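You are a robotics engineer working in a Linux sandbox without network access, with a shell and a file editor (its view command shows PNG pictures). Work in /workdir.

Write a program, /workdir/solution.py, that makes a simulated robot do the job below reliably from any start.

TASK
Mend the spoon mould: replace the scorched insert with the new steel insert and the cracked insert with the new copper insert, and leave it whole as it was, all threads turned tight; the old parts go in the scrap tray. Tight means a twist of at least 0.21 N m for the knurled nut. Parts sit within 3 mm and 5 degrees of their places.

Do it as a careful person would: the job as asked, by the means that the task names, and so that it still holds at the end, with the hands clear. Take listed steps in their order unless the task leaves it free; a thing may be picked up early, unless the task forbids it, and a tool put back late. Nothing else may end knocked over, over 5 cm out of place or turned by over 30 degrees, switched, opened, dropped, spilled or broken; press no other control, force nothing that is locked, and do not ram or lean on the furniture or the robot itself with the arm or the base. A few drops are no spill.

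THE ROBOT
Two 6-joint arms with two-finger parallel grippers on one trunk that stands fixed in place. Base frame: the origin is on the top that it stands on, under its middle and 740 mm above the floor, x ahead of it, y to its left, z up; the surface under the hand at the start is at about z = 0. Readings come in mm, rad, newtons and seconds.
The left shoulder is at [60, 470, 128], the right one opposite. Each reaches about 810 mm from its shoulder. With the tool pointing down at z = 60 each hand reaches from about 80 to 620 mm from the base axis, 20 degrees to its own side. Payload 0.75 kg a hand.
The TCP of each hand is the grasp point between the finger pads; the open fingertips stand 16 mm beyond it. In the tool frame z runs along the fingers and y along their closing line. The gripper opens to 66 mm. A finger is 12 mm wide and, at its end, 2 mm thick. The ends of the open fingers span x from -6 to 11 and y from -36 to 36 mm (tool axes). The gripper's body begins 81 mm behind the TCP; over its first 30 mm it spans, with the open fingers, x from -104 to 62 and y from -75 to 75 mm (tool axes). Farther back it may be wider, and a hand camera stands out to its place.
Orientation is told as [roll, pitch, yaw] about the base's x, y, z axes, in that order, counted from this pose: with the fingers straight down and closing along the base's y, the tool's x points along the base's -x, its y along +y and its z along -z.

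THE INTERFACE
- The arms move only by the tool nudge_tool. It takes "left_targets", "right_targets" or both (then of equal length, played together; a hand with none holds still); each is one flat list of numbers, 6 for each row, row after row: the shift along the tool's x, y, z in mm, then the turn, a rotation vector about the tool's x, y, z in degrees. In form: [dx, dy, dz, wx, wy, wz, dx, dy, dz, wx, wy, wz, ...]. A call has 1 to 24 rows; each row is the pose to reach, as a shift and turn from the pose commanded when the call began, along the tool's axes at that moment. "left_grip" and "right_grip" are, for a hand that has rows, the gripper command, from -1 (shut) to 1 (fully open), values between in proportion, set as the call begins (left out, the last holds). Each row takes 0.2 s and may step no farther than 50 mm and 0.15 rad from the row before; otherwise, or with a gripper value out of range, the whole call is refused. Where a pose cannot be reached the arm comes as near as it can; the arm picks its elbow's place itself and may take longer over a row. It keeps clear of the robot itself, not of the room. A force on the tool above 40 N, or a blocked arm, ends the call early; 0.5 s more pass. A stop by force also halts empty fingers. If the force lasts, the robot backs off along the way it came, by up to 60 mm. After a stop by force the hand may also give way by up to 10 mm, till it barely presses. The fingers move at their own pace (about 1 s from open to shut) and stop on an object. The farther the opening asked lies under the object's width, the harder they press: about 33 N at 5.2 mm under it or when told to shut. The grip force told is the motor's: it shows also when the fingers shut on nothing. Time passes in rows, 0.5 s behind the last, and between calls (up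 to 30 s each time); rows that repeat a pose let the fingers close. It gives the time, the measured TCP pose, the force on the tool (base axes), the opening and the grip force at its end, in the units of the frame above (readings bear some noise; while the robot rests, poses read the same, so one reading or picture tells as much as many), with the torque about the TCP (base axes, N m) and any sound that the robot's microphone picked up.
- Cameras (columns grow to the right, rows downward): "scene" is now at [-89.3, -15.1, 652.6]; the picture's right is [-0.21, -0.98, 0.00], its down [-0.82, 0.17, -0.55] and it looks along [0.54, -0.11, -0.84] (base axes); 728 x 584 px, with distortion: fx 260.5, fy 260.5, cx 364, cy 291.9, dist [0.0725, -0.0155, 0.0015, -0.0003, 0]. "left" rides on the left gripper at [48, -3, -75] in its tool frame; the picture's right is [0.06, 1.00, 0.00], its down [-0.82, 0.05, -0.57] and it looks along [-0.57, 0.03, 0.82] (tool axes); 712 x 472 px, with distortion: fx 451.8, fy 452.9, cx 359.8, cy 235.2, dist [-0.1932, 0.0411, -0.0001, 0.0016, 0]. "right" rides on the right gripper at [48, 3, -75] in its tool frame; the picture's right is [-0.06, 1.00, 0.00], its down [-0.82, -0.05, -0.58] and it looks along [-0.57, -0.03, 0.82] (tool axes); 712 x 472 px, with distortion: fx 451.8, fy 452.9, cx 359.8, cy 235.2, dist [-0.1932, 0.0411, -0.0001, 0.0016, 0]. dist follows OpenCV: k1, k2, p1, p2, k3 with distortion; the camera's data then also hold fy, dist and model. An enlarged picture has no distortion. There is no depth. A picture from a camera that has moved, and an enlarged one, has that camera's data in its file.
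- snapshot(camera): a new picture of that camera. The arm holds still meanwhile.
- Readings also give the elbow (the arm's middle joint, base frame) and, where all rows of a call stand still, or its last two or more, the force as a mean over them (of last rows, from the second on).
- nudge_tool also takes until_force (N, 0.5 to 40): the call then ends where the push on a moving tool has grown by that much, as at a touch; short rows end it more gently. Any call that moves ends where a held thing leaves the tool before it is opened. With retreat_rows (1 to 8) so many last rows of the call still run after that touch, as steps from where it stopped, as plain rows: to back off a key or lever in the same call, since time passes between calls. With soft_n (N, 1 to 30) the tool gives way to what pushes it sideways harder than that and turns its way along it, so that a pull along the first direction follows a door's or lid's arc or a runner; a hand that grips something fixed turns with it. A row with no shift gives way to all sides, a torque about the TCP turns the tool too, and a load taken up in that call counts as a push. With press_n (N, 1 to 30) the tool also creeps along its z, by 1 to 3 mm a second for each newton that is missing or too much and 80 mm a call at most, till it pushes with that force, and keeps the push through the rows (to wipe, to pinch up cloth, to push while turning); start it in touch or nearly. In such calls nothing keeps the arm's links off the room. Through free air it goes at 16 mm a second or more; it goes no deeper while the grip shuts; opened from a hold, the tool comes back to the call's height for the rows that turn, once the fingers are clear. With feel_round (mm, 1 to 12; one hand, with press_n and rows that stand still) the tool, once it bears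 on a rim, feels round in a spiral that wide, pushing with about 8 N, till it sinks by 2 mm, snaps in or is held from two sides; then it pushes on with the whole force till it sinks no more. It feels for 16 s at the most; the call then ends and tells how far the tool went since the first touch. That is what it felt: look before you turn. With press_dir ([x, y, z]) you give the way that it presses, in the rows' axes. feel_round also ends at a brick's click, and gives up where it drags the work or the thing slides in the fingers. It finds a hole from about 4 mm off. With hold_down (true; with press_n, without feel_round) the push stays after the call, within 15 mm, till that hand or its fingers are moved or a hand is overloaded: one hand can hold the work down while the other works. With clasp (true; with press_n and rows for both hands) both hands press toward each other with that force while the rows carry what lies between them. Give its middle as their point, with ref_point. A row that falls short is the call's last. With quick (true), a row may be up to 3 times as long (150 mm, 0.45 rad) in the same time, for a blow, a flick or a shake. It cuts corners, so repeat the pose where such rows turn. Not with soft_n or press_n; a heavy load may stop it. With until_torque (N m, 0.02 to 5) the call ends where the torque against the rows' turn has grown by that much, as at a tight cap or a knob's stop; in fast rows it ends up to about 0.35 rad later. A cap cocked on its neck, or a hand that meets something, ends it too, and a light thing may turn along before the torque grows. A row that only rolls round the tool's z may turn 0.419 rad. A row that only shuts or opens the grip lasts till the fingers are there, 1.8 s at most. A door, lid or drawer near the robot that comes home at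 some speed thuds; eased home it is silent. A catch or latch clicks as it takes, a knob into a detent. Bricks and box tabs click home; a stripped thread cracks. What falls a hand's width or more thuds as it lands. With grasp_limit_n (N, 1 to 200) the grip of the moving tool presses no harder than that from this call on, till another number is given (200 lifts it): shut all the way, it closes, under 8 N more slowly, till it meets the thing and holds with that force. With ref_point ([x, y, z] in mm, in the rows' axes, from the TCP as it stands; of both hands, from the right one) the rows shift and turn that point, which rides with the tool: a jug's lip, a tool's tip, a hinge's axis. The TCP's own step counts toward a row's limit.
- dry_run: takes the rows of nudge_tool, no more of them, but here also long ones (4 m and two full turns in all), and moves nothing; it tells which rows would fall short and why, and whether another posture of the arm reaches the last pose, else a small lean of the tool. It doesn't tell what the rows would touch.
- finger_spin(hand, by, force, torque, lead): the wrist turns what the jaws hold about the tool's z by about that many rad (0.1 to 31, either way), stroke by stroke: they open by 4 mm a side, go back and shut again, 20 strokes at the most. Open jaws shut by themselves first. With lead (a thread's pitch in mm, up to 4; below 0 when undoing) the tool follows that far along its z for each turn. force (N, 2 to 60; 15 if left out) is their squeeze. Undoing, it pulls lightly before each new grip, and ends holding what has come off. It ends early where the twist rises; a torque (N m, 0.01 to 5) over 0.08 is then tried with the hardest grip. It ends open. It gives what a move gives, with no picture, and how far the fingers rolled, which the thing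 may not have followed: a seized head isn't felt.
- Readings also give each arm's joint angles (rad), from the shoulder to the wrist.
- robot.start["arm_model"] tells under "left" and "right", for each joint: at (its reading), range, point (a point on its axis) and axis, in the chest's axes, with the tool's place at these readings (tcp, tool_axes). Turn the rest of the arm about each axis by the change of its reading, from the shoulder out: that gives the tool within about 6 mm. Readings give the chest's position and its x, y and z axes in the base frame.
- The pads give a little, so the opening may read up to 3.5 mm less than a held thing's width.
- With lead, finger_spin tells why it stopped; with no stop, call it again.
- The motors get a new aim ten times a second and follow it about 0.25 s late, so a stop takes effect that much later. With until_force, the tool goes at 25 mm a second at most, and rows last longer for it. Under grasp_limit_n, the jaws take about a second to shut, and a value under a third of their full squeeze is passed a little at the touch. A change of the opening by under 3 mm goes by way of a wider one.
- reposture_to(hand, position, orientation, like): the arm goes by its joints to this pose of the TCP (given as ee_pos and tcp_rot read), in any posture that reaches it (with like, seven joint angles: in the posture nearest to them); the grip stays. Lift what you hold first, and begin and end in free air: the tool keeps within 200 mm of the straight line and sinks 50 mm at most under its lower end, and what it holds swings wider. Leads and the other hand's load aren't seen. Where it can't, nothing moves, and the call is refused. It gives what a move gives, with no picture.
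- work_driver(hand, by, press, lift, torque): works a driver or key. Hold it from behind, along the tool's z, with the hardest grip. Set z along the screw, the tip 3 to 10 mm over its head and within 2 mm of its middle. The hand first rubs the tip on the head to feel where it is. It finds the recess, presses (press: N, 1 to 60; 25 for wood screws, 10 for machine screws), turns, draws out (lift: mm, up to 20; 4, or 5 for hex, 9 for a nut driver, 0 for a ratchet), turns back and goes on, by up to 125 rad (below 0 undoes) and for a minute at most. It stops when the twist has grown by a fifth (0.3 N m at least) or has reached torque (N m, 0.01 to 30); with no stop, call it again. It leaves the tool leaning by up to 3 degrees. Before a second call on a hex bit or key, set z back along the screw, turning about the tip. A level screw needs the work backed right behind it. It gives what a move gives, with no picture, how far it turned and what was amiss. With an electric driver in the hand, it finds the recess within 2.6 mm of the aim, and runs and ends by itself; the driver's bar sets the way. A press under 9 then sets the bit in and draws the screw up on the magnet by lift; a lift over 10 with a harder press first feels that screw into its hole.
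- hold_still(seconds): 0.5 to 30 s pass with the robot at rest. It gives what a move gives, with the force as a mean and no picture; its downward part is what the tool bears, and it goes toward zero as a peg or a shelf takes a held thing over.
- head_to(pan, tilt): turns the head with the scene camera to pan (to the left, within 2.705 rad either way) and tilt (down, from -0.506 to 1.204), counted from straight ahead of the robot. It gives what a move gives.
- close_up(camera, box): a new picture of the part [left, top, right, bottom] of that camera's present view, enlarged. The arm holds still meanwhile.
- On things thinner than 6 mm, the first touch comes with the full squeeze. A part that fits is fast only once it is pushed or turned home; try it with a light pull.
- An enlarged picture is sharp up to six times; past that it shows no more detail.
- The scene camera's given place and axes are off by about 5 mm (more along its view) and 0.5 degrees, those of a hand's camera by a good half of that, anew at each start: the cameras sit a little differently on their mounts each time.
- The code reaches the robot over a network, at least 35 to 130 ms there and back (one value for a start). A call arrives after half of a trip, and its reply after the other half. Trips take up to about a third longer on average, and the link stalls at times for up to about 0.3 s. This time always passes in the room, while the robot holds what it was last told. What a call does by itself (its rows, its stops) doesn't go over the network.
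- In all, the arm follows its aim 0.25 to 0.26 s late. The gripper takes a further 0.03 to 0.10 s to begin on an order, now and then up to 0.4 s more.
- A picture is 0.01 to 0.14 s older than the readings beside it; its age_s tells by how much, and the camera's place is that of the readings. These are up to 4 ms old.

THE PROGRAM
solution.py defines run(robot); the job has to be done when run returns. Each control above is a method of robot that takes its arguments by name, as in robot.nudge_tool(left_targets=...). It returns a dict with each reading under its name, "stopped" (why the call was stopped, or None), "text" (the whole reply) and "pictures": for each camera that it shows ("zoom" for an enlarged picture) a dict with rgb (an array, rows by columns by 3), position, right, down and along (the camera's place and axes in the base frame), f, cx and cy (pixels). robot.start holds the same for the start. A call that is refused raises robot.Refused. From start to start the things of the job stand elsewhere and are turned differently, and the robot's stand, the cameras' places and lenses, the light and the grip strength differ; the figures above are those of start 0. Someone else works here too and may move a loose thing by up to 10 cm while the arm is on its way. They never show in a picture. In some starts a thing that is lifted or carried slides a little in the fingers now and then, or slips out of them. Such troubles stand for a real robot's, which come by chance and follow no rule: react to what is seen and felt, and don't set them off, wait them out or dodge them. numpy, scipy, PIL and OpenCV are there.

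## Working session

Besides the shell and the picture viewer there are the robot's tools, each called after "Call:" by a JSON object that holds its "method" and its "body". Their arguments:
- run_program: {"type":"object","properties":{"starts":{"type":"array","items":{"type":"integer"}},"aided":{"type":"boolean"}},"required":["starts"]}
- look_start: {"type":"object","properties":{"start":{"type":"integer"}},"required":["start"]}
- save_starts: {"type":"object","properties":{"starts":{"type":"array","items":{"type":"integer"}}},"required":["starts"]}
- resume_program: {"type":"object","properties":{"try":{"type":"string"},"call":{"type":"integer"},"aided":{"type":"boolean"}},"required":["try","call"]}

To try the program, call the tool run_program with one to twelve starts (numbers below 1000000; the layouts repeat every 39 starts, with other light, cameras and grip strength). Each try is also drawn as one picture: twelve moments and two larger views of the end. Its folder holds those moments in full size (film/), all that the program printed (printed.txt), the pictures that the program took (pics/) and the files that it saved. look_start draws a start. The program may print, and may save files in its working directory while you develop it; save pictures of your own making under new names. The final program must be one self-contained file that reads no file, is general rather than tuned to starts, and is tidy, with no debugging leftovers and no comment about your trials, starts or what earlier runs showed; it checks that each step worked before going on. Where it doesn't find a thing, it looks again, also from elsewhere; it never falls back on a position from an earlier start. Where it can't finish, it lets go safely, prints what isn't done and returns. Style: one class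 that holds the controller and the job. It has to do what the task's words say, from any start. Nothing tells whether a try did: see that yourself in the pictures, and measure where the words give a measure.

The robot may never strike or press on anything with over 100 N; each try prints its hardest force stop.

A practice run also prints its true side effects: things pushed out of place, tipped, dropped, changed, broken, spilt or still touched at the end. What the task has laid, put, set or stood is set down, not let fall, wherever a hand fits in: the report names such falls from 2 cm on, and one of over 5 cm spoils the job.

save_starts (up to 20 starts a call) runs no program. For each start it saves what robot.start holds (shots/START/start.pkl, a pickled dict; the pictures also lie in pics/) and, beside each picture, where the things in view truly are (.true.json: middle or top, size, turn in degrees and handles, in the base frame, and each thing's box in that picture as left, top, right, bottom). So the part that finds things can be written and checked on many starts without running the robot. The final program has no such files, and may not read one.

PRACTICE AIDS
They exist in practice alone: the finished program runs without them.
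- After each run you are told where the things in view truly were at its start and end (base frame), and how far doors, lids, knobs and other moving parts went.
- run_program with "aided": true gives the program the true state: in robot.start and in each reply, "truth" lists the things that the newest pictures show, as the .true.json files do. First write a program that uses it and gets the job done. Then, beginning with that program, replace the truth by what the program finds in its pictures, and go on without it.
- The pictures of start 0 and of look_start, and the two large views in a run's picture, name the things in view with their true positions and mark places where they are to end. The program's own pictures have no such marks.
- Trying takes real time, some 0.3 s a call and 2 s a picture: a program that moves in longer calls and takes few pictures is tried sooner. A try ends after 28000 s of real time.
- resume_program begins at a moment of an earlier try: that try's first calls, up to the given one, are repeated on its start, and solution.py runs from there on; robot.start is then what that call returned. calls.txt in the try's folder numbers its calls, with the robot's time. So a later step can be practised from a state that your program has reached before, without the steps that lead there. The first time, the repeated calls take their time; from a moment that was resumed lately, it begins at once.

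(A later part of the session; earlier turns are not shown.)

Call:
{"method": "run_program", "body": {"starts": [78,82,83,84,86,88,89,90,92,94,95,96], "aided": true}}

```text
start 78: the program ran to its end; ended at 1838 s after 1344 calls; force stops 1, the hardest at 40 N; side effects: none; picture: runs/031_start78/film.png
truly, at the start (base frame, mm): mould bolster middle [307.0, -136.0, 45.0], turned -80.0 degrees; steel insert middle [464.0, 136.0, 11.0], turned 76.0 degrees; copper insert middle [172.0, 106.0, 15.0], turned -114.0 degrees; retainer frame middle [307.0, -136.0, 43.0], turned -80.0 degrees; sprue plate middle [307.0, -136.0, 63.0], turned -80.0 degrees; knurled nut middle [290.0, -36.0, 75.0], turned -80.0 degrees; knurled nut middle [324.0, -237.0, 75.0], turned -80.0 degrees; mould scrap top [301.0, -399.0, 10.0], turned -89.0 degrees; red spoon case middle [367.0, 350.0, 10.0], turned 178.0 degrees; yellow spoon case middle [488.0, 310.0, 10.0], turned -174.0 degrees; green spoon case middle [627.0, 410.0, 10.0], turned 172.0 degrees; scrap tray middle [301.0, -399.0, 21.0], turned -89.0 degrees; service board middle [298.0, -164.0, 3.0], turned -89.0 degrees; mould leaflet middle [509.0, -171.0, 133.0], turned -90.0 degrees
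truly, at the end (base frame, mm): mould bolster middle [307.0, -136.0, 45.0], turned -81.0 degrees; steel insert middle [301.0, -93.0, 39.0], turned -81.0 degrees; copper insert middle [315.0, -177.0, 39.0], turned -81.0 degrees; retainer frame middle [307.0, -135.0, 43.0], turned -81.0 degrees; sprue plate middle [308.0, -136.0, 63.0], turned -81.0 degrees; knurled nut middle [291.0, -35.0, 75.0], turned -34.0 degrees; knurled nut middle [324.0, -236.0, 75.0], turned -133.0 degrees; scorched insert middle [269.0, -403.0, 21.0], turned -89.0 degrees; cracked insert middle [334.0, -399.0, 21.0], turned -89.0 degrees; mould scrap top [302.0, -399.0, 10.0], turned -89.0 degrees; scrap tray middle [302.0, -399.0, 21.0], turned -89.0 degrees; red spoon case middle [367.0, 350.0, 10.0], turned 178.0 degrees; yellow spoon case middle [488.0, 310.0, 10.0], turned -174.0 degrees; service board middle [298.0, -164.0, 3.0], turned -89.0 degrees; blue t-shirt middle [331.0, -701.0, 22.0], its own corners (two of the hem, then the upper outer ends) [[490.0, -810.0, 40.0], [221.0, -801.0, 34.0], [174.0, -678.0, 20.0], [469.0, -655.0, 36.0]], the middle of its top edge [296.0, -576.0, 44.0], 23% lying open; mould leaflet middle [509.0, -171.0, 133.0], turned -90.0 degrees
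While scrapping the scorched insert: dropped on purpose.
While fitting the steel insert: the right arm was stopped in row 16 (right hand): the force on the tool passed its limit at 40 N (the readings are from after the stop); the commanded pose is now the measured one.
While fitting the steel insert: the steel insert is stuck.
While fitting the steel insert: dropped on purpose.
While fitting the steel insert: the left hand has met something.
While fitting the steel insert: dropped on purpose.
While fitting the retainer frame: the retainer frame is not where it was.
While fitting the retainer frame: the retainer frame is not seen in the hand.
The mould is mended.
calls 1344 clock 1835.7 real 3395

start 82: the program ran to its end; ended at 981 s after 733 calls; force stops 0; side effects: none; picture: runs/031_start82/film.png
truly, at the start (base frame, mm): mould bolster middle [308.0, -42.0, 45.0], turned -97.0 degrees; steel insert middle [346.0, 193.0, 17.0], turned -174.0 degrees; copper insert middle [148.0, -83.0, 15.0], turned -23.0 degrees; retainer frame middle [308.0, -42.0, 43.0], turned -97.0 degrees; sprue plate middle [308.0, -42.0, 63.0], turned -97.0 degrees; knurled nut middle [320.0, 59.0, 75.0], turned -97.0 degrees; knurled nut middle [295.0, -144.0, 75.0], turned -97.0 degrees; mould scrap top [249.0, -326.0, 10.0], turned -97.0 degrees; service board middle [278.0, -92.0, 3.0], turned -97.0 degrees; blue t-shirt middle [331.0, -651.0, 22.0], its own corners (two of the hem, then the upper outer ends) [[490.0, -760.0, 40.0], [221.0, -751.0, 34.0], [174.0, -628.0, 20.0], [469.0, -605.0, 36.0]], the middle of its top edge [296.0, -526.0, 44.0], 23% lying open; laundry basket middle [335.0, -650.0, 25.0], turned -90.0 degrees; scrap tray middle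 [249.0, -326.0, 21.0], turned -97.0 degrees; mould leaflet middle [546.0, -217.0, 133.0], turned -94.0 degrees; red spoon case middle [367.0, 400.0, 10.0], turned 178.0 degrees
truly, at the end (base frame, mm): mould bolster middle [307.0, -42.0, 46.0], turned -97.0 degrees; steel insert middle [37.0, 211.0, 11.0], turned -180.0 degrees; copper insert middle [136.0, 78.0, 11.0], turned -14.0 degrees; retainer frame middle [118.0, -113.0, 8.0], turned -89.0 degrees; sprue plate middle [18.0, -223.0, 13.0], turned -90.0 degrees; knurled nut middle [258.0, 147.0, 15.0], turned 30.0 degrees; knurled nut middle [208.0, -184.0, 15.0], turned -179.0 degrees; scorched insert middle [216.0, -322.0, 21.0], turned -97.0 degrees; cracked insert middle [302.0, -85.0, 39.0], turned -97.0 degrees; mould scrap top [249.0, -326.0, 10.0], turned -97.0 degrees; red spoon case middle [367.0, 400.0, 10.0], turned 178.0 degrees; scrap tray middle [249.0, -326.0, 21.0], turned -97.0 degrees; yellow spoon case middle [488.0, 360.0, 10.0], turned -174.0 degrees; blue t-shirt middle [331.0, -651.0, 22.0], its own corners (two of the hem, then the upper outer ends) [[490.0, -760.0, 40.0], [221.0, -751.0, 34.0], [174.0, -628.0, 20.0], [469.0, -605.0, 36.0]], the middle of its top edge [296.0, -526.0, 44.0], 23% lying open; laundry basket middle [335.0, -650.0, 25.0], turned -90.0 degrees; mould leaflet middle [546.0, -217.0, 133.0], turned -94.0 degrees
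While fitting the steel insert: the left arm was stopped in row 10 (left hand): the held thing left the tool; the commanded pose is now the measured one.
While fitting the steel insert: the steel insert can't be taken the right way round.
While fitting the steel insert: the steel insert is not where it was.
While fitting the steel insert: the steel insert can't be taken the right way round.
While fitting the steel insert: the steel insert can't be taken the right way round.
While fitting the steel insert: the steel insert is not where it was.
Not done: fitting the steel insert, scrapping the cracked insert, fitting the copper insert, fitting the retainer frame, fitting the sprue plate, fitting the left nut, fitting the right nut, running the left nut down, running the right nut down, turning the right nut snug, tightening the left nut, tightening the right nut, the last check
calls 733 clock 980.5 real 2145

start 83: the program ran to its end; ended at 1910 s after 1383 calls; force stops 0; side effects: none; picture: runs/031_start83/film.png
truly, at the start (base frame, mm): mould bolster middle [300.0, -137.0, 45.0], turned -85.0 degrees; steel insert middle [266.0, 207.0, 16.0], turned -116.0 degrees; copper insert middle [387.0, 72.0, 17.0], turned -168.0 degrees; retainer frame middle [300.0, -137.0, 43.0], turned -85.0 degrees; sprue plate middle [300.0, -137.0, 63.0], turned -85.0 degrees; knurled nut middle [292.0, -35.0, 75.0], turned -85.0 degrees; knurled nut middle [309.0, -238.0, 75.0], turned -85.0 degrees; mould scrap top [294.0, -356.0, 10.0], turned -89.0 degrees; red spoon case middle [367.0, 350.0, 10.0], turned 178.0 degrees; scrap tray middle [294.0, -356.0, 21.0], turned -89.0 degrees; yellow spoon case middle [488.0, 310.0, 10.0], turned -174.0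 degrees; green spoon case middle [627.0, 410.0, 10.0], turned 172.0 degrees; blue t-shirt middle [331.0, -700.0, 22.0], its own corners (two of the hem, then the upper outer ends) [[491.0, -810.0, 40.0], [221.0, -801.0, 34.0], [174.0, -678.0, 20.0], [469.0, -654.0, 36.0]], the middle of its top edge [297.0, -576.0, 44.0], 23% lying open; laundry basket middle [335.0, -700.0, 25.0], turned -90.0 degrees; service board middle [290.0, -121.0, 3.0], turned -89.0 degrees
truly, at the end (base frame, mm): mould bolster middle [300.0, -136.0, 45.0], turned -85.0 degrees; copper insert middle [304.0, -178.0, 39.0], turned -85.0 degrees; retainer frame middle [301.0, -136.0, 43.0], turned -85.0 degrees; sprue plate middle [300.0, -135.0, 63.0], turned -85.0 degrees; knurled nut middle [292.0, -34.0, 75.0], turned 68.0 degrees; knurled nut middle [309.0, -238.0, 75.0], turned -14.0 degrees; scorched insert middle [266.0, -388.0, 21.0], turned -84.0 degrees; cracked insert middle [331.0, -381.0, 21.0], turned -84.0 degrees; mould scrap top [299.0, -387.0, 10.0], turned -85.0 degrees; scrap tray middle [299.0, -387.0, 21.0], turned -85.0 degrees; red spoon case middle [367.0, 350.0, 10.0], turned 178.0 degrees; yellow spoon case middle [488.0, 310.0, 10.0], turned -174.0 degrees; blue t-shirt middle [331.0, -700.0, 22.0], its own corners (two of the hem, then the upper outer ends) [[491.0, -810.0, 40.0], [221.0, -801.0, 34.0], [174.0, -678.0, 20.0], [469.0, -654.0, 36.0]], the middle of its top edge [297.0, -576.0, 44.0], 23% lying open; laundry basket middle [335.0, -700.0, 25.0], turned -90.0 degrees; green spoon case middle [627.0, 410.0, 10.0], turned 172.0 degrees; service board middle [290.0, -120.0, 3.0], turned -89.0 degrees
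While taking off the sprue plate: dropped on purpose.
While taking off the sprue plate: the right hand has met something.
While taking off the sprue plate: the right arm was stopped in row 1 (right hand): the held thing left the tool; the commanded pose is now the measured one.
While taking off the sprue plate: dropped on purpose.
While scrapping the cracked insert: dropped on purpose.
While fitting the retainer frame: dropped on purpose.
While fitting the retainer frame: the retainer frame does not go into its seat.
The mould is mended.
calls 1383 clock 1907.5 real 3543

start 84: the program ran to its end; ended at 1553 s after 1186 calls; force stops 1, the hardest at 40 N; side effects: none; picture: runs/031_start84/film.png
truly, at the start (base frame, mm): mould bolster middle [267.0, -149.0, 45.0], turned -90.0 degrees; steel insert middle [295.0, 53.0, 17.0], turned 159.0 degrees; copper insert middle [344.0, 149.0, 17.0], turned 114.0 degrees; retainer frame middle [267.0, -149.0, 43.0], turned -90.0 degrees; sprue plate middle [267.0, -149.0, 63.0], turned -90.0 degrees; knurled nut middle [267.0, -47.0, 75.0], turned -90.0 degrees; knurled nut middle [268.0, -251.0, 75.0], turned -90.0 degrees; mould scrap top [306.0, -376.0, 10.0], turned -89.0 degrees; scrap tray middle [306.0, -376.0, 21.0], turned -89.0 degrees; red spoon case middle [367.0, 350.0, 10.0], turned 178.0 degrees; yellow spoon case middle [488.0, 310.0, 10.0], turned -174.0 degrees; mould leaflet middle [550.0, -245.0, 133.0], turned -82.0 degrees; green spoon case middle [627.0, 410.0, 10.0], turned 172.0 degrees; service board middle [303.0, -141.0, 3.0], turned -89.0 degrees; blue t-shirt middle [331.0, -700.0, 22.0], its own corners (two of the hem, then the upper outer ends) [[491.0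, -810.0, 40.0], [221.0, -801.0, 34.0], [174.0, -678.0, 20.0], [469.0, -654.0, 36.0]], the middle of its top edge [297.0, -576.0, 44.0], 23% lying open; laundry basket middle [335.0, -700.0, 25.0], turned -90.0 degrees
truly, at the end (base frame, mm): mould bolster middle [268.0, -147.0, 45.0], turned -90.0 degrees; steel insert middle [268.0, -104.0, 39.0], turned -90.0 degrees; copper insert middle [268.0, -191.0, 39.0], turned -90.0 degrees; retainer frame middle [269.0, -147.0, 43.0], turned -90.0 degrees; sprue plate middle [269.0, -147.0, 63.0], turned -90.0 degrees; knurled nut middle [268.0, -45.0, 75.0], turned -52.0 degrees; knurled nut middle [268.0, -249.0, 75.0], turned -114.0 degrees; scorched insert middle [275.0, -375.0, 21.0], turned -89.0 degrees; cracked insert middle [338.0, -374.0, 21.0], turned -89.0 degrees; mould scrap top [307.0, -375.0, 10.0], turned -89.0 degrees; scrap tray middle [307.0, -375.0, 21.0], turned -89.0 degrees; red spoon case middle [367.0, 350.0, 10.0], turned 178.0 degrees; yellow spoon case middle [488.0, 310.0, 10.0], turned -174.0 degrees; mould leaflet middle [550.0, -245.0, 133.0], turned -82.0 degrees; blue t-shirt middle [331.0, -700.0, 22.0], its own corners (two of the hem, then the upper outer ends) [[491.0, -810.0, 40.0], [221.0, -801.0, 34.0], [174.0, -678.0, 20.0], [469.0, -654.0, 36.0]], the middle of its top edge [297.0, -576.0, 44.0], 23% lying open; laundry basket middle [335.0, -700.0, 25.0], turned -90.0 degrees
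While taking off the left nut: dropped on purpose.
solution.py:1663: UserWarning: Gimbal lock detected. Setting third angle to zero since it is not possible to uniquely determine all angles.
  self.take(part, *grasp)
While taking off the left nut: dropped on purpose.
While taking off the left nut: the left nut is not where it was.
While taking off the left nut: dropped on purpose.
While scrapping the scorched insert: dropped on purpose.
While scrapping the scorched insert: the right arm was stopped in row 24 (right hand): the force on the tool passed its limit at 40 N (the readings are from after the stop); the commanded pose is now the measured one.
The mould is mended.
calls 1186 clock 1551.3 real 3019

start 86: the program ran to its end; ended at 1644 s after 1137 calls; force stops 1, the hardest at 42 N; side effects: none; picture: runs/031_start86/film.png
truly, at the start (base frame, mm): mould bolster middle [309.0, -76.0, 45.0], turned -77.0 degrees; steel insert middle [292.0, 218.0, 15.0], turned 68.0 degrees; copper insert middle [162.0, -60.0, 11.0], turned -4.0 degrees; retainer frame middle [309.0, -76.0, 43.0], turned -77.0 degrees; sprue plate middle [309.0, -76.0, 63.0], turned -77.0 degrees; knurled nut middle [286.0, 24.0, 75.0], turned -77.0 degrees; knurled nut middle [331.0, -175.0, 75.0], turned -77.0 degrees; mould scrap top [324.0, -315.0, 10.0], turned 69.0 degrees; scrap tray middle [324.0, -315.0, 21.0], turned 69.0 degrees; red spoon case middle [367.0, 350.0, 10.0], turned 178.0 degrees; yellow spoon case middle [488.0, 310.0, 10.0], turned -174.0 degrees; blue t-shirt middle [331.0, -700.0, 22.0], its own corners (two of the hem, then the upper outer ends) [[491.0, -810.0, 40.0], [221.0, -801.0, 34.0], [174.0, -678.0, 20.0], [469.0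, -654.0, 36.0]], the middle of its top edge [297.0, -576.0, 44.0], 23% lying open; laundry basket middle [335.0, -700.0, 25.0], turned -90.0 degrees; mould leaflet middle [555.0, -128.0, 133.0], turned -89.0 degrees; service board middle [307.0, -114.0, 3.0], turned -89.0 degrees; green spoon case middle [627.0, 410.0, 10.0], turned 172.0 degrees
truly, at the end (base frame, mm): mould bolster middle [308.0, -75.0, 45.0], turned -77.0 degrees; retainer frame middle [308.0, -75.0, 43.0], turned -77.0 degrees; sprue plate middle [308.0, -75.0, 63.0], turned -77.0 degrees; knurled nut middle [286.0, 24.0, 75.0], turned 12.0 degrees; knurled nut middle [331.0, -175.0, 75.0], turned -120.0 degrees; scorched insert middle [295.0, -301.0, 21.0], turned -112.0 degrees; cracked insert middle [353.0, -327.0, 21.0], turned -112.0 degrees; mould scrap top [324.0, -314.0, 10.0], turned 69.0 degrees; scrap tray middle [324.0, -314.0, 21.0], turned 69.0 degrees; red spoon case middle [367.0, 350.0, 10.0], turned 178.0 degrees; yellow spoon case middle [488.0, 310.0, 10.0], turned -174.0 degrees; blue t-shirt middle [331.0, -700.0, 22.0], its own corners (two of the hem, then the upper outer ends) [[491.0, -810.0, 40.0], [221.0, -801.0, 34.0], [174.0, -678.0, 20.0], [469.0, -654.0, 36.0]], the middle of its top edge [297.0, -576.0, 44.0], 23% lying open; laundry basket middle [335.0, -700.0, 25.0], turned -90.0 degrees; service board middle [307.0, -114.0, 3.0], turned -89.0 degrees; green spoon case middle [627.0, 410.0, 10.0], turned 172.0 degrees; mould leaflet middle [555.0, -128.0, 133.0], turned -89.0 degrees
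While taking off the sprue plate: dropped on purpose.
While fitting the steel insert: dropped on purpose.
While fitting the copper insert: the copper insert is not where it was.
While fitting the retainer frame: dropped on purpose.
While running the left nut down: the wrist was stopped.
The mould is mended.
calls 1137 clock 1642.5 real 3167

start 88: the program ran to its end; ended at 1056 s after 800 calls; force stops 0; side effects: none; picture: runs/031_start88/film.png
truly, at the start (base frame, mm): mould bolster middle [315.0, -163.0, 45.0], turned -96.0 degrees; steel insert middle [211.0, -89.0, 17.0], turned 110.0 degrees; copper insert middle [317.0, 37.0, 17.0], turned 143.0 degrees; retainer frame middle [315.0, -163.0, 43.0], turned -96.0 degrees; sprue plate middle [315.0, -163.0, 63.0], turned -96.0 degrees; knurled nut middle [325.0, -62.0, 75.0], turned -96.0 degrees; knurled nut middle [306.0, -265.0, 75.0], turned -96.0 degrees; mould scrap top [279.0, -408.0, 10.0], turned -95.0 degrees; red spoon case middle [367.0, 350.0, 10.0], turned 178.0 degrees; yellow spoon case middle [488.0, 310.0, 10.0], turned -174.0 degrees; green spoon case middle [627.0, 410.0, 10.0], turned 172.0 degrees; scrap tray middle [279.0, -408.0, 21.0], turned -95.0 degrees; service board middle [301.0, -174.0, 3.0], turned -95.0 degrees; mould leaflet middle [542.0, -67.0, 133.0], turned -90.0 degrees
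truly, at the end (base frame, mm): mould bolster middle [316.0, -163.0, 45.0], turned -96.0 degrees; steel insert middle [320.0, -120.0, 39.0], turned -96.0 degrees; copper insert middle [311.0, -206.0, 39.0], turned -95.0 degrees; retainer frame middle [315.0, -163.0, 43.0], turned -95.0 degrees; sprue plate middle [316.0, -163.0, 63.0], turned -95.0 degrees; knurled nut middle [325.0, -62.0, 75.0], turned -83.0 degrees; knurled nut middle [306.0, -265.0, 75.0], turned -96.0 degrees; scorched insert middle [245.0, -404.0, 21.0], turned -95.0 degrees; cracked insert middle [312.0, -410.0, 21.0], turned -95.0 degrees; mould scrap top [280.0, -407.0, 10.0], turned -95.0 degrees; scrap tray middle [280.0, -407.0, 21.0], turned -95.0 degrees; red spoon case middle [367.0, 350.0, 10.0], turned 178.0 degrees; yellow spoon case middle [488.0, 310.0, 10.0], turned -174.0 degrees; blue t-shirt middle [331.0, -700.0, 22.0], its own corners (two of the hem, then the upper outer ends) [[491.0, -810.0, 40.0], [221.0, -801.0, 34.0], [174.0, -678.0, 20.0], [469.0, -654.0, 36.0]], the middle of its top edge [297.0, -576.0, 44.0], 23% lying open; laundry basket middle [335.0, -700.0, 25.0], turned -90.0 degrees; service board middle [302.0, -173.0, 3.0], turned -95.0 degrees
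The mould is mended.
calls 800 clock 1055.0 real 2249

start 89: the program ran to its end; ended at 1464 s after 1085 calls; force stops 0; side effects: none; picture: runs/031_start89/film.png
truly, at the start (base frame, mm): mould bolster middle [305.0, -133.0, 45.0], turned -100.0 degrees; steel insert middle [222.0, 111.0, 17.0], turned 24.0 degrees; copper insert middle [198.0, 9.0, 16.0], turned 145.0 degrees; retainer frame middle [305.0, -133.0, 43.0], turned -100.0 degrees; sprue plate middle [305.0, -133.0, 63.0], turned -100.0 degrees; knurled nut middle [322.0, -33.0, 75.0], turned -100.0 degrees; knurled nut middle [287.0, -234.0, 75.0], turned -100.0 degrees; mould scrap top [283.0, -351.0, 10.0], turned -93.0 degrees; scrap tray middle [283.0, -351.0, 21.0], turned -93.0 degrees; red spoon case middle [367.0, 350.0, 10.0], turned 178.0 degrees; yellow spoon case middle [488.0, 310.0, 10.0], turned -174.0 degrees; mould leaflet middle [540.0, -216.0, 133.0], turned -93.0 degrees; green spoon case middle [627.0, 410.0, 10.0], turned 172.0 degrees; blue t-shirt middle [331.0, -700.0, 22.0], its own corners (two of the hem, then the upper outer ends) [[491.0, -810.0, 40.0], [221.0, -801.0, 34.0], [174.0, -678.0, 20.0], [469.0, -654.0, 36.0]], the middle of its top edge [297.0, -576.0, 44.0], 23% lying open; laundry basket middle [335.0, -700.0, 25.0], turned -90.0 degrees; service board middle [297.0, -116.0, 3.0], turned -93.0 degrees
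truly, at the end (base frame, mm): mould bolster middle [306.0, -132.0, 45.0], turned -100.0 degrees; steel insert middle [313.0, -90.0, 39.0], turned -100.0 degrees; copper insert middle [299.0, -175.0, 39.0], turned -100.0 degrees; retainer frame middle [306.0, -133.0, 43.0], turned -100.0 degrees; sprue plate middle [306.0, -132.0, 63.0], turned -100.0 degrees; knurled nut middle [323.0, -32.0, 75.0], turned 32.0 degrees; knurled nut middle [288.0, -233.0, 75.0], turned -20.0 degrees; scorched insert middle [251.0, -346.0, 21.0], turned -94.0 degrees; cracked insert middle [315.0, -352.0, 21.0], turned -94.0 degrees; mould scrap top [284.0, -350.0, 10.0], turned -93.0 degrees; scrap tray middle [284.0, -350.0, 21.0], turned -93.0 degrees; red spoon case middle [367.0, 350.0, 10.0], turned 178.0 degrees; yellow spoon case middle [488.0, 310.0, 10.0], turned -174.0 degrees; blue t-shirt middle [331.0, -700.0, 22.0], its own corners (two of the hem, then the upper outer ends) [[491.0, -810.0, 40.0], [221.0, -801.0, 34.0], [174.0, -678.0, 20.0], [469.0, -654.0, 36.0]], the middle of its top edge [297.0, -576.0, 44.0], 23% lying open; laundry basket middle [335.0, -700.0, 25.0], turned -90.0 degrees; mould leaflet middle [540.0, -216.0, 133.0], turned -93.0 degrees
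While taking off the right nut: dropped on purpose.
While taking off the right nut: the right nut is stuck.
While scrapping the scorched insert: dropped on purpose.
While fitting the copper insert: dropped on purpose.
While fitting the sprue plate: dropped on purpose.
The mould is mended.
calls 1085 clock 1461.5 real 3014

start 90: the program ran to its end; ended at 1160 s after 802 calls; force stops 0; side effects: none; picture: runs/031_start90/film.png
truly, at the start (base frame, mm): mould bolster middle [300.0, -60.0, 45.0], turned -92.0 degrees; steel insert middle [222.0, 126.0, 16.0], turned -175.0 degrees; copper insert middle [349.0, 147.0, 17.0], turned -173.0 degrees; retainer frame middle [300.0, -60.0, 43.0], turned -92.0 degrees; sprue plate middle [300.0, -60.0, 63.0], turned -92.0 degrees; knurled nut middle [304.0, 42.0, 75.0], turned -92.0 degrees; knurled nut middle [296.0, -162.0, 75.0], turned -92.0 degrees; mould scrap top [283.0, -336.0, 10.0], turned -96.0 degrees; service board middle [308.0, -102.0, 3.0], turned -96.0 degrees; scrap tray middle [283.0, -336.0, 21.0], turned -96.0 degrees; yellow spoon case middle [488.0, 310.0, 10.0], turned -174.0 degrees; red spoon case middle [367.0, 350.0, 10.0], turned 178.0 degrees; mould leaflet middle [553.0, -171.0, 133.0], turned -90.0 degrees
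truly, at the end (base frame, mm): mould bolster middle [301.0, -60.0, 46.0], turned -92.0 degrees; steel insert middle [303.0, -16.0, 39.0], turned -92.0 degrees; copper insert middle [139.0, 41.0, 11.0], turned 117.0 degrees; retainer frame middle [43.0, -208.0, 8.0], turned -90.0 degrees; sprue plate middle [133.0, -172.0, 13.0], turned -85.0 degrees; knurled nut middle [123.0, 120.0, 9.0], turned 108.0 degrees; knurled nut middle [272.0, -229.0, 15.0], turned -149.0 degrees; scorched insert middle [251.0, -333.0, 21.0], turned -96.0 degrees; cracked insert middle [315.0, -343.0, 21.0], turned -95.0 degrees; mould scrap top [284.0, -336.0, 10.0], turned -96.0 degrees; red spoon case middle [367.0, 350.0, 10.0], turned 178.0 degrees; scrap tray middle [284.0, -336.0, 21.0], turned -96.0 degrees; yellow spoon case middle [488.0, 310.0, 10.0], turned -174.0 degrees; blue t-shirt middle [331.0, -700.0, 22.0], its own corners (two of the hem, then the upper outer ends) [[491.0, -810.0, 40.0], [221.0, -801.0, 34.0], [174.0, -678.0, 20.0], [469.0, -654.0, 36.0]], the middle of its top edge [297.0, -576.0, 44.0], 23% lying open; laundry basket middle [335.0, -700.0, 25.0], turned -90.0 degrees; green spoon case middle [627.0, 410.0, 10.0], turned 172.0 degrees
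While taking off the right nut: dropped on purpose.
While taking off the sprue plate: dropped on purpose.
While fitting the copper insert: dropped on purpose.
While fitting the copper insert: dropped on purpose.
While fitting the copper insert: the left hand has met something.
While fitting the copper insert: the left hand has met something.
While fitting the copper insert: the left hand has met something.
While fitting the copper insert: the left hand has met something.
Not done: fitting the copper insert, fitting the retainer frame, fitting the sprue plate, fitting the left nut, fitting the right nut, running the left nut down, running the right nut down, turning the right nut snug, tightening the left nut, tightening the right nut, the last check
calls 802 clock 1160.0 real 2467

start 92: the program ran to its end; ended at 1547 s after 1078 calls; force stops 0; side effects: none; picture: runs/031_start92/film.png
truly, at the start (base frame, mm): mould bolster middle [318.0, -108.0, 45.0], turned -87.0 degrees; steel insert middle [195.0, -28.0, 16.0], turned 162.0 degrees; copper insert middle [183.0, 108.0, 15.0], turned 149.0 degrees; retainer frame middle [318.0, -108.0, 43.0], turned -87.0 degrees; sprue plate middle [318.0, -108.0, 63.0], turned -87.0 degrees; knurled nut middle [314.0, -6.0, 75.0], turned -87.0 degrees; knurled nut middle [323.0, -210.0, 75.0], turned -87.0 degrees; mould scrap top [326.0, -392.0, 10.0], turned -87.0 degrees; service board middle [313.0, -157.0, 3.0], turned -87.0 degrees; scrap tray middle [326.0, -392.0, 21.0], turned -87.0 degrees; mould leaflet middle [552.0, -117.0, 133.0], turned -88.0 degrees; red spoon case middle [367.0, 350.0, 10.0], turned 178.0 degrees; yellow spoon case middle [488.0, 310.0, 10.0], turned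 -174.0 degrees
truly, at the end (base frame, mm): mould bolster middle [319.0, -107.0, 45.0], turned -88.0 degrees; steel insert middle [317.0, -64.0, 39.0], turned -88.0 degrees; copper insert middle [321.0, -150.0, 39.0], turned -88.0 degrees; retainer frame middle [318.0, -107.0, 43.0], turned -88.0 degrees; sprue plate middle [319.0, -107.0, 63.0], turned -87.0 degrees; knurled nut middle [314.0, -5.0, 75.0], turned 22.0 degrees; knurled nut middle [323.0, -209.0, 75.0], turned -33.0 degrees; scorched insert middle [292.0, -391.0, 21.0], turned -87.0 degrees; cracked insert middle [358.0, -391.0, 21.0], turned -87.0 degrees; mould scrap top [326.0, -391.0, 10.0], turned -87.0 degrees; scrap tray middle [326.0, -391.0, 21.0], turned -87.0 degrees; red spoon case middle [367.0, 350.0, 10.0], turned 178.0 degrees; yellow spoon case middle [488.0, 310.0, 10.0], turned -174.0 degrees; blue t-shirt middle [331.0, -701.0, 22.0], its own corners (two of the hem, then the upper outer ends) [[490.0, -810.0, 40.0], [221.0, -801.0, 34.0], [174.0, -678.0, 20.0], [469.0, -655.0, 36.0]], the middle of its top edge [296.0, -576.0, 44.0], 23% lying open; laundry basket middle [335.0, -700.0, 25.0], turned -90.0 degrees; service board middle [314.0, -157.0, 3.0], turned -87.0 degrees
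While taking off the right nut: dropped on purpose.
While taking off the sprue plate: dropped on purpose.
While fitting the steel insert: dropped on purpose.
While fitting the steel insert: dropped on purpose.
While fitting the steel insert: the steel insert met something on its spot.
The mould is mended.
calls 1078 clock 1544.7 real 2946

start 94: the program ran to its end; ended at 1565 s after 1141 calls; force stops 0; side effects: none; picture: runs/031_start94/film.png
truly, at the start (base frame, mm): mould bolster middle [286.0, -79.0, 45.0], turned -91.0 degrees; steel insert middle [124.0, -15.0, 11.0], turned -31.0 degrees; copper insert middle [347.0, 135.0, 17.0], turned 77.0 degrees; retainer frame middle [286.0, -79.0, 43.0], turned -91.0 degrees; sprue plate middle [286.0, -79.0, 63.0], turned -91.0 degrees; knurled nut middle [289.0, 23.0, 75.0], turned -91.0 degrees; knurled nut middle [283.0, -181.0, 75.0], turned -91.0 degrees; mould scrap top [319.0, -359.0, 10.0], turned -86.0 degrees; scrap tray middle [319.0, -359.0, 21.0], turned -86.0 degrees; service board middle [301.0, -125.0, 3.0], turned -86.0 degrees; mould leaflet middle [557.0, -183.0, 133.0], turned -90.0 degrees; red spoon case middle [367.0, 350.0, 10.0], turned 178.0 degrees; yellow spoon case middle [488.0, 310.0, 10.0], turned -174.0 degrees
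truly, at the end (base frame, mm): mould bolster middle [286.0, -78.0, 45.0], turned -91.0 degrees; retainer frame middle [287.0, -78.0, 43.0], turned -91.0 degrees; sprue plate middle [287.0, -78.0, 63.0], turned -91.0 degrees; knurled nut middle [289.0, 24.0, 75.0], turned -36.0 degrees; knurled nut middle [284.0, -180.0, 75.0], turned -126.0 degrees; scorched insert middle [286.0, -364.0, 21.0], turned -85.0 degrees; cracked insert middle [352.0, -358.0, 21.0], turned -86.0 degrees; mould scrap top [320.0, -358.0, 10.0], turned -86.0 degrees; scrap tray middle [320.0, -358.0, 21.0], turned -86.0 degrees; red spoon case middle [367.0, 350.0, 10.0], turned 178.0 degrees; yellow spoon case middle [488.0, 310.0, 10.0], turned -174.0 degrees; blue t-shirt middle [331.0, -701.0, 22.0], its own corners (two of the hem, then the upper outer ends) [[490.0, -810.0, 40.0], [221.0, -801.0, 34.0], [174.0, -678.0, 20.0], [469.0, -655.0, 36.0]], the middle of its top edge [296.0, -576.0, 44.0], 23% lying open; laundry basket middle [335.0, -700.0, 25.0], turned -90.0 degrees; mould leaflet middle [557.0, -183.0, 133.0], turned -90.0 degrees; service board middle [301.0, -124.0, 3.0], turned -86.0 degrees; green spoon case middle [627.0, 410.0, 10.0], turned 172.0 degrees
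While scrapping the scorched insert: dropped on purpose.
While fitting the retainer frame: dropped on purpose.
While fitting the retainer frame: the right arm was stopped in row 10 (right hand): the held thing left the tool; the commanded pose is now the measured one.
While fitting the right nut: dropped on purpose.
The mould is mended.
calls 1141 clock 1563.8 real 3090

start 95: the program ran to its end; ended at 997 s after 684 calls; force stops 0; side effects: none; picture: runs/031_start95/film.png
truly, at the start (base frame, mm): mould bolster middle [264.0, -51.0, 45.0], turned -75.0 degrees; steel insert middle [279.0, 121.0, 17.0], turned -171.0 degrees; copper insert middle [373.0, 216.0, 16.0], turned 138.0 degrees; retainer frame middle [264.0, -51.0, 43.0], turned -75.0 degrees; sprue plate middle [264.0, -51.0, 63.0], turned -75.0 degrees; knurled nut middle [237.0, 47.0, 75.0], turned -75.0 degrees; knurled nut middle [291.0, -150.0, 75.0], turned -75.0 degrees; mould scrap top [273.0, -302.0, 10.0], turned -89.0 degrees; mould leaflet middle [492.0, -79.0, 133.0], turned -88.0 degrees; service board middle [268.0, -67.0, 3.0], turned -89.0 degrees; blue t-shirt middle [331.0, -651.0, 22.0], its own corners (two of the hem, then the upper outer ends) [[490.0, -760.0, 40.0], [221.0, -751.0, 34.0], [174.0, -628.0, 20.0], [469.0, -605.0, 36.0]], the middle of its top edge [296.0, -526.0, 44.0], 23% lying open; laundry basket middle [335.0, -650.0, 25.0], turned -90.0 degrees; scrap tray middle [273.0, -302.0, 21.0], turned -89.0 degrees; yellow spoon case middle [488.0, 360.0, 10.0], turned -174.0 degrees; red spoon case middle [367.0, 400.0, 10.0], turned 178.0 degrees
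truly, at the end (base frame, mm): mould bolster middle [264.0, -51.0, 46.0], turned -75.0 degrees; steel insert middle [35.0, 153.0, 11.0], turned 179.0 degrees; copper insert middle [374.0, 216.0, 16.0], turned 138.0 degrees; retainer frame middle [124.0, -126.0, 8.0], turned -90.0 degrees; sprue plate middle [24.0, -215.0, 13.0], turned -91.0 degrees; knurled nut middle [126.0, 54.0, 9.0], turned 4.0 degrees; knurled nut middle [205.0, -176.0, 15.0], turned -161.0 degrees; scorched insert middle [239.0, -302.0, 21.0], turned -89.0 degrees; cracked insert middle [276.0, -93.0, 39.0], turned -75.0 degrees; mould scrap top [273.0, -302.0, 10.0], turned -89.0 degrees; red spoon case middle [367.0, 400.0, 10.0], turned 178.0 degrees; scrap tray middle [273.0, -302.0, 21.0], turned -89.0 degrees; blue t-shirt middle [331.0, -651.0, 22.0], its own corners (two of the hem, then the upper outer ends) [[490.0, -760.0, 40.0], [221.0, -751.0, 34.0], [174.0, -628.0, 20.0], [469.0, -605.0, 36.0]], the middle of its top edge [296.0, -526.0, 44.0], 23% lying open; yellow spoon case middle [488.0, 360.0, 10.0], turned -174.0 degrees; laundry basket middle [335.0, -650.0, 25.0], turned -90.0 degrees; green spoon case middle [627.0, 460.0, 10.0], turned 172.0 degrees
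While fitting the steel insert: dropped on purpose.
While fitting the steel insert: the left arm was stopped in row 11 (left hand): the held thing left the tool; the commanded pose is now the measured one.
While fitting the steel insert: the steel insert can't be taken the right way round.
While fitting the steel insert: the steel insert can't be taken the right way round.
While fitting the steel insert: the steel insert is not where it was.
While fitting the steel insert: the steel insert can't be taken the right way round.
Not done: fitting the steel insert, scrapping the cracked insert, fitting the copper insert, fitting the retainer frame, fitting the sprue plate, fitting the left nut, fitting the right nut, running the left nut down, running the right nut down, turning the right nut snug, tightening the left nut, tightening the right nut, the last check
calls 684 clock 997.2 real 2152

start 96: the program ran to its end; ended at 1381 s after 1018 calls; force stops 0; side effects: none; picture: runs/031_start96/film.png
truly, at the start (base frame, mm): mould bolster middle [294.0, -78.0, 45.0], turned -99.0 degrees; steel insert middle [128.0, 65.0, 11.0], turned -153.0 degrees; copper insert middle [329.0, 216.0, 17.0], turned 178.0 degrees; retainer frame middle [294.0, -78.0, 43.0], turned -99.0 degrees; sprue plate middle [294.0, -78.0, 63.0], turned -99.0 degrees; knurled nut middle [309.0, 23.0, 75.0], turned -99.0 degrees; knurled nut middle [278.0, -179.0, 75.0], turned -99.0 degrees; mould scrap top [273.0, -299.0, 10.0], turned -92.0 degrees; service board middle [282.0, -65.0, 3.0], turned -92.0 degrees; blue t-shirt middle [331.0, -651.0, 22.0], its own corners (two of the hem, then the upper outer ends) [[490.0, -760.0, 40.0], [221.0, -751.0,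 34.0], [174.0, -628.0, 20.0], [469.0, -605.0, 36.0]], the middle of its top edge [296.0, -526.0, 44.0], 23% lying open; laundry basket middle [335.0, -650.0, 25.0], turned -90.0 degrees; scrap tray middle [273.0, -299.0, 21.0], turned -92.0 degrees; mould leaflet middle [555.0, -146.0, 133.0], turned -80.0 degrees; yellow spoon case middle [488.0, 360.0, 10.0], turned -174.0 degrees; red spoon case middle [367.0, 400.0, 10.0], turned 178.0 degrees
truly, at the end (base frame, mm): mould bolster middle [294.0, -77.0, 45.0], turned -99.0 degrees; retainer frame middle [295.0, -77.0, 43.0], turned -99.0 degrees; sprue plate middle [295.0, -77.0, 63.0], turned -99.0 degrees; knurled nut middle [310.0, 23.0, 75.0], turned -83.0 degrees; knurled nut middle [279.0, -178.0, 75.0], turned 136.0 degrees; scorched insert middle [241.0, -298.0, 21.0], turned -92.0 degrees; cracked insert middle [306.0, -299.0, 21.0], turned -92.0 degrees; mould scrap top [274.0, -299.0, 10.0], turned -92.0 degrees; red spoon case middle [367.0, 400.0, 10.0], turned 178.0 degrees; scrap tray middle [274.0, -299.0, 21.0], turned -92.0 degrees; blue t-shirt middle [331.0, -651.0, 22.0], its own corners (two of the hem, then the upper outer ends) [[490.0, -760.0, 40.0], [221.0, -751.0, 34.0], [174.0, -628.0, 20.0], [469.0, -605.0, 36.0]], the middle of its top edge [296.0, -526.0, 44.0], 23% lying open; laundry basket middle [335.0, -650.0, 25.0], turned -90.0 degrees; yellow spoon case middle [488.0, 360.0, 10.0], turned -174.0 degrees; green spoon case middle [627.0, 460.0, 10.0], turned 172.0 degrees; mould leaflet middle [555.0, -146.0, 133.0], turned -80.0 degrees; service board middle [283.0, -64.0, 3.0], turned -92.0 degrees
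While fitting the sprue plate: dropped on purpose.
While fitting the left nut: the left nut is not where it was.
While fitting the right nut: dropped on purpose.
While fitting the right nut: dropped on purpose.
The mould is mended.
calls 1018 clock 1378.6 real 2852
```

```bash
cd /workdir; cp -r src dev/src_031; awk '/===== 8/{f=1} f' runs/031_start82/log.txt | grep -v "recognise\|settle\|feel\|lift\|travel" | cut -c1-200 | head -70
```

```text
 311   450 p55 ===== 8 fitting the steel insert real 1095
 311   450 p55  TAKE steel insert left proper tilt 2 [ 3. -0. 27.] [ 180.    0.  180.]
 315   464 p56  observe steel insert 0.71 [-238.8    5.2    0.7] [ -0.4  -0.2 -76.8] TRUE [-238.    10.1    0. ] yaw -77 tilt 0
 317   466 p57  observe steel insert 0.68 [-238.1    5.4    0.3] [ -0.6  -0.6 -76.9] TRUE [-238.    10.1    0. ] yaw -77 tilt 0
 328   476 p58  grip ['0.69'] [ 6.8 -0.  -1.4] [ -0.2  -0.1 179.8] w 33.7 at [-237.6    6.    17.5] [ -0.4   0.  -77. ] TRUE [-238.    10.1   17. ] yaw -77 tilt 1
 328   476 p58  PUT steel insert left [ 250.  280.    0.] tilt 0 lean 0
 330   482 p59  grip ['0.73'] [ 6.8  0.  -1.2] [ -0.3  -0.1 179.9] w 33.7 at [-306.1 -102.3   24.9] [  0.6   0.7 -83. ] TRUE [-308.4  -97.3   23. ] yaw -83 tilt 2
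 339   490 p60  observe steel insert 0.65 [-308.4 -102.4   -6.9] [  0.7  -0.7 -81.9] TRUE [-311.5  -96.7   -6. ] yaw -82 tilt 0
 339   490 p60  TAKE steel insert left proper tilt 1 [-3.  0. 27.] [ 180.    0.    0.]
 342   501 p61  observe steel insert 0.67 [-308.8 -102.1   -5.7] [ -0.   -0.2 -81.9] TRUE [-311.5  -96.7   -6. ] yaw -82 tilt 0
 344   503 p62  observe steel insert 0.71 [-309.  -102.4   -6. ] [  0.1  -0.1 -82.2] TRUE [-311.5  -96.7   -6. ] yaw -82 tilt 0
 354   512 p63  grip ['0.79'] [ 0.5  0.1 -1.8] [ 0.4 -0.4  0.1] w 33.7 at [-310.3 -103.8   14. ] [  0.4   0.6 -82.3] TRUE [-312.4  -97.8   14. ] yaw -82 tilt 1
 354   512 p63  PUT steel insert left [ 150.  280.    0.] tilt 0 lean 1
 356   518 p64  grip ['0.83'] [ 0.5  0.1 -1.8] [ 0.3 -0.3  0.1] w 33.7 at [-293.  -200.6   22.8] [  0.5   0.2 -82.8] TRUE [-297.4 -195.7   22. ] yaw -83 tilt 1
 366   527 p65  observe steel insert 0.67 [-295.7 -201.4   -5.5] [  0.3  -0.4 -82.5] TRUE [-300.3 -196.1   -6. ] yaw -82 tilt 0
 366   527 p65  TAKE steel insert left proper tilt 1 [-3.  0. 27.] [ 180.    0.    0.]
 368   528 p66  observe steel insert 0.69 [-295.4 -200.7   -5.7] [  0.3  -0.1 -82.5] TRUE [-300.3 -196.1   -6. ] yaw -82 tilt 0
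 370   530 p67  observe steel insert 0.68 [-295.6 -201.5   -5.3] [  0.2  -0.4 -82.6] TRUE [-300.3 -196.1   -6. ] yaw -82 tilt 0
 378   537 p68  grip ['0.81'] [-0.1  0.  -0.9] [ 0.2 -0.4 -0. ] w 33.7 at [-294.8 -199.8   12. ] [  0.2   0.2 -82.5] TRUE [-299.5 -194.9   12. ] yaw -82 tilt 0
 378   537 p68  PUT steel insert left [  50.  270.    0.] tilt 0 lean 0
 379   537 p68 STOPPED stopped in row 10 (left hand): the held thing left the tool; the commanded pose is now the measured one
 379   542 p68 PRINT While fitting the steel insert: the left arm was stopped in row 10 (left hand): the held thing left the tool; the commanded pose is now the measured one.
 379   542 p68 RECOVER ['While fitting the steel insert: the left arm was stopped in row 10 (left hand): the held thing left the tool; the commanded pose is now the measured one.']
 386   549 p70  find_mould ['0.83'] [-0.2 -1.2  0. ] [ 0.   0.   0.1]
 390   549 p74  SEARCH steel insert True pics 4 cpu 25 [-291.7 -192.8   -4.7] [ -0.6   1.3 -95.4] t1 TRUE [-291.9 -191.    -6. ] yaw -95 tilt 0
 397   549 p81  TAKE steel insert left proper tilt 1 [-3.  0. 27.] [ 180.    0.    0.]
 399   581 p82  observe steel insert 0.74 [-288.3 -193.8   -5.7] [ -0.5   0.  -95. ] TRUE [-291.9 -191.    -6. ] yaw -95 tilt 0
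 401   583 p83  observe steel insert 0.76 [-288.  -194.4   -5.7] [ -0.   -0.2 -95.2] TRUE [-291.9 -191.    -6. ] yaw -95 tilt 0
 412   593 p84  grip ['0.77'] [-0.  -0.   0.3] [ 0.1 -0.  -0.1] w 33.7 at [-288.9 -194.7   11.2] [  0.1   0.1 -95.2] TRUE [-292.8 -192.1   11. ] yaw -95 tilt 0
 412   593 p84  PUT steel insert left [  50.  270.    0.] tilt 0 lean 0
 414   599 p85  grip ['0.78'] [-0.   0.   0.2] [ 0.3  0.1 -0. ] w 33.7 at [-271.2 -296.8   20.3] [  0.1  -0.2 -82.8] TRUE [-277.1 -295.    19. ] yaw -82 tilt 0
 423   607 p86  observe steel insert 0.68 [-270.5 -297.4   -5. ] [  0.3  -0.2 -82.4] TRUE [-276.  -295.8   -6. ] yaw -82 tilt 0
 423   607 p86  TAKE steel insert left proper tilt 0 [ 3. -0. 27.] [ 180.    0.  180.]
 426   617 p87  observe steel insert 0.66 [-271.  -297.4   -4.7] [ -0.1   0.  -82.2] TRUE [-276.  -295.8   -6. ] yaw -82 tilt 0
 428   619 p88  observe steel insert 0.64 [-270.4 -297.5   -5.4] [ -0.2  -0.4 -82.3] TRUE [-276.  -295.8   -6. ] yaw -82 tilt 0
 438   628 p89  grip ['0.70'] [ 6.2  0.   1.1] [ -0.3   0.1 179.9] w 33.7 at [-271.1 -297.6   12. ] [ -0.3  -0.2 -82.4] TRUE [-277. -296.   11.] yaw -82 tilt 0
 438   628 p89  PUT steel insert left [  40.  270.    0.] tilt 0 lean 0
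 440   631 p90  grip ['0.71'] [ 6.2  0.1  1.1] [ -0.4   0.1 179.9] w 33.7 at [-271.5 -306.3   17.9] [ -0.3   0.  -82.2] TRUE [-277.9 -305.1   17. ] yaw -82 tilt 1
 450   640 p91  observe steel insert 0.63 [-272.5 -307.2   -5.1] [ -0.4  -0.2 -82.8] TRUE [-277.8 -306.1   -6. ] yaw -83 tilt 0
 450   640 p91  TAKE steel insert left proper tilt 0 [-3.  0. 27.] [ 180.    0.    0.]
 453   650 p92  observe steel insert 0.74 [-271.9 -307.2   -5.1] [  0.2   0.2 -82.9] TRUE [-277.8 -306.1   -6. ] yaw -83 tilt 0
 455   652 p93  observe steel insert 0.71 [-272.  -308.1   -4.9] [  0.2  -0.3 -83. ] TRUE [-277.8 -306.1   -6. ] yaw -83 tilt 0
 463   659 p94  grip ['0.78'] [-0.   0.1  0.4] [ 0.5  0.1 -0.2] w 33.7 at [-272.4 -307.6   13.7] [  0.3   0.4 -82.9] TRUE [-278.9 -305.3   12. ] yaw -83 tilt 1
 463   659 p94  PUT steel insert left [  40.  270.    0.] tilt 0 lean 0
 465   662 p95  grip ['0.76'] [-0.   0.1  0.4] [ 0.6  0.  -0.2] w 33.7 at [-270.9 -306.6   18.6] [  0.4   0.1 -82.9] TRUE [-276.9 -305.    18. ] yaw -83 tilt 0
 475   671 p96  observe steel insert 0.67 [-269.3 -306.1   -4.7] [  0.5  -0.3 -82.4] TRUE [-275.  -303.8   -6. ] yaw -82 tilt 0
 475   671 p96 PRINT While fitting the steel insert: the steel insert can't be taken the right way round.
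 475   671 p96 RECOVER ["While fitting the steel insert: the steel insert can't be taken the right way round."]
 481   679 p98  find_mould ['0.83'] [-0. -0.  0.] [ 0.   0.   0.1]
 489   679 p106  TAKE steel insert left proper tilt 1 [ 3. -0. 27.] [ 180.    0.  180.]
 492   691 p107  observe steel insert 0.64 [-269.5 -305.1   -4.6] [ -0.5  -0.1 -82.4] TRUE [-273.3 -301.6   -6. ] yaw -82 tilt 0
 494   694 p108 MOVED steel insert [41.0, 266.0, 11.0] -179.0 -> [113.0, 204.0, 11.0] -179.0 tilt 0
 494   694 p108  observe steel insert 0.01 [-269.5 -305.1   -4.6] [ -0.5  -0.1 -82.4] TRUE [-220.5 -222.5   -6. ] yaw -82 tilt 0
 494   694 p108 PRINT While fitting the steel insert: the steel insert is not where it was.
 494   694 p108 RECOVER ['While fitting the steel insert: the steel insert is not where it was.']
 501   706 p110  find_mould ['0.83'] [-0.   0.1  0. ] [ 0.  0.  0.]
 505   706 p114  SEARCH steel insert True pics 4 cpu 27 [-221.1 -223.8   -5.7] [ -0.5   0.9 -82. ] t1 TRUE [-220.5 -222.5   -6. ] yaw -82 tilt 0
 512   706 p121  TAKE steel insert left proper tilt 1 [-3.  0. 27.] [ 180.    0.    0.]
 514   741 p122  observe steel insert 0.70 [-216.6 -223.5   -5.2] [ -0.2   0.1 -82.1] TRUE [-220.5 -222.5   -6. ] yaw -82 tilt 0
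 516   744 p123  observe steel insert 0.68 [-216.5 -224.    -5.4] [  0.1  -0.2 -82.3] TRUE [-220.5 -222.5   -6. ] yaw -82 tilt 0
 524   750 p124  grip ['0.77'] [-0.3  0.1 -0.7] [ 0.3 -0.1 -0.3] w 33.7 at [-216.3 -223.7   12.7] [  0.4   0.2 -82.1] TRUE [-220.5 -222.5   12. ] yaw -82 tilt 0
 524   750 p124  PUT steel insert left [  40.  210.    0.] tilt 0 lean 0
 526   757 p125  grip ['0.77'] [-0.3  0.1 -0.8] [ 0.3 -0.  -0.2] w 33.7 at [-212.4 -299.7   21.6] [  0.4  -0.5 -82.9] TRUE [-217.2 -298.7   20. ] yaw -83 tilt 1
 535   764 p126  observe steel insert 0.67 [-209.5 -298.6   -4.4] [  0.4  -0.2 -82.2] TRUE [-215.2 -298.5   -6. ] yaw -82 tilt 0
 535   764 p126  TAKE steel insert left proper tilt 0 [ 3. -0. 27.] [ 180.    0.  180.]
 538   775 p127  observe steel insert 0.66 [-210.4 -298.2   -4.4] [ -0.4   0.1 -82. ] TRUE [-215.2 -298.5   -6. ] yaw -82 tilt 0
 540   777 p128  observe steel insert 0.65 [-209.6 -298.2   -4.7] [ -0.5  -0.  -82.2] TRUE [-215.2 -298.5   -6. ] yaw -82 tilt 0
 549   785 p129  grip ['0.66'] [ 6.3 -0.1  0.6] [   0.4    0.3  179.9] w 33.7 at [-211.2 -297.2   12.5] [  0.    0.  -82.3] TRUE [-216.3 -297.6   11. ] yaw -82 tilt 0
 549   785 p129  PUT steel insert left [  40.  210.    0.] tilt 0 lean 1
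 551   788 p130  grip ['0.66'] [ 6.3 -0.1  0.7] [   0.5    0.4  179.9] w 33.7 at [-211.9 -297.8   19.1] [  0.3  -0.1 -82.4] TRUE [-217.3 -297.7   18. ] yaw -82 tilt 1
```

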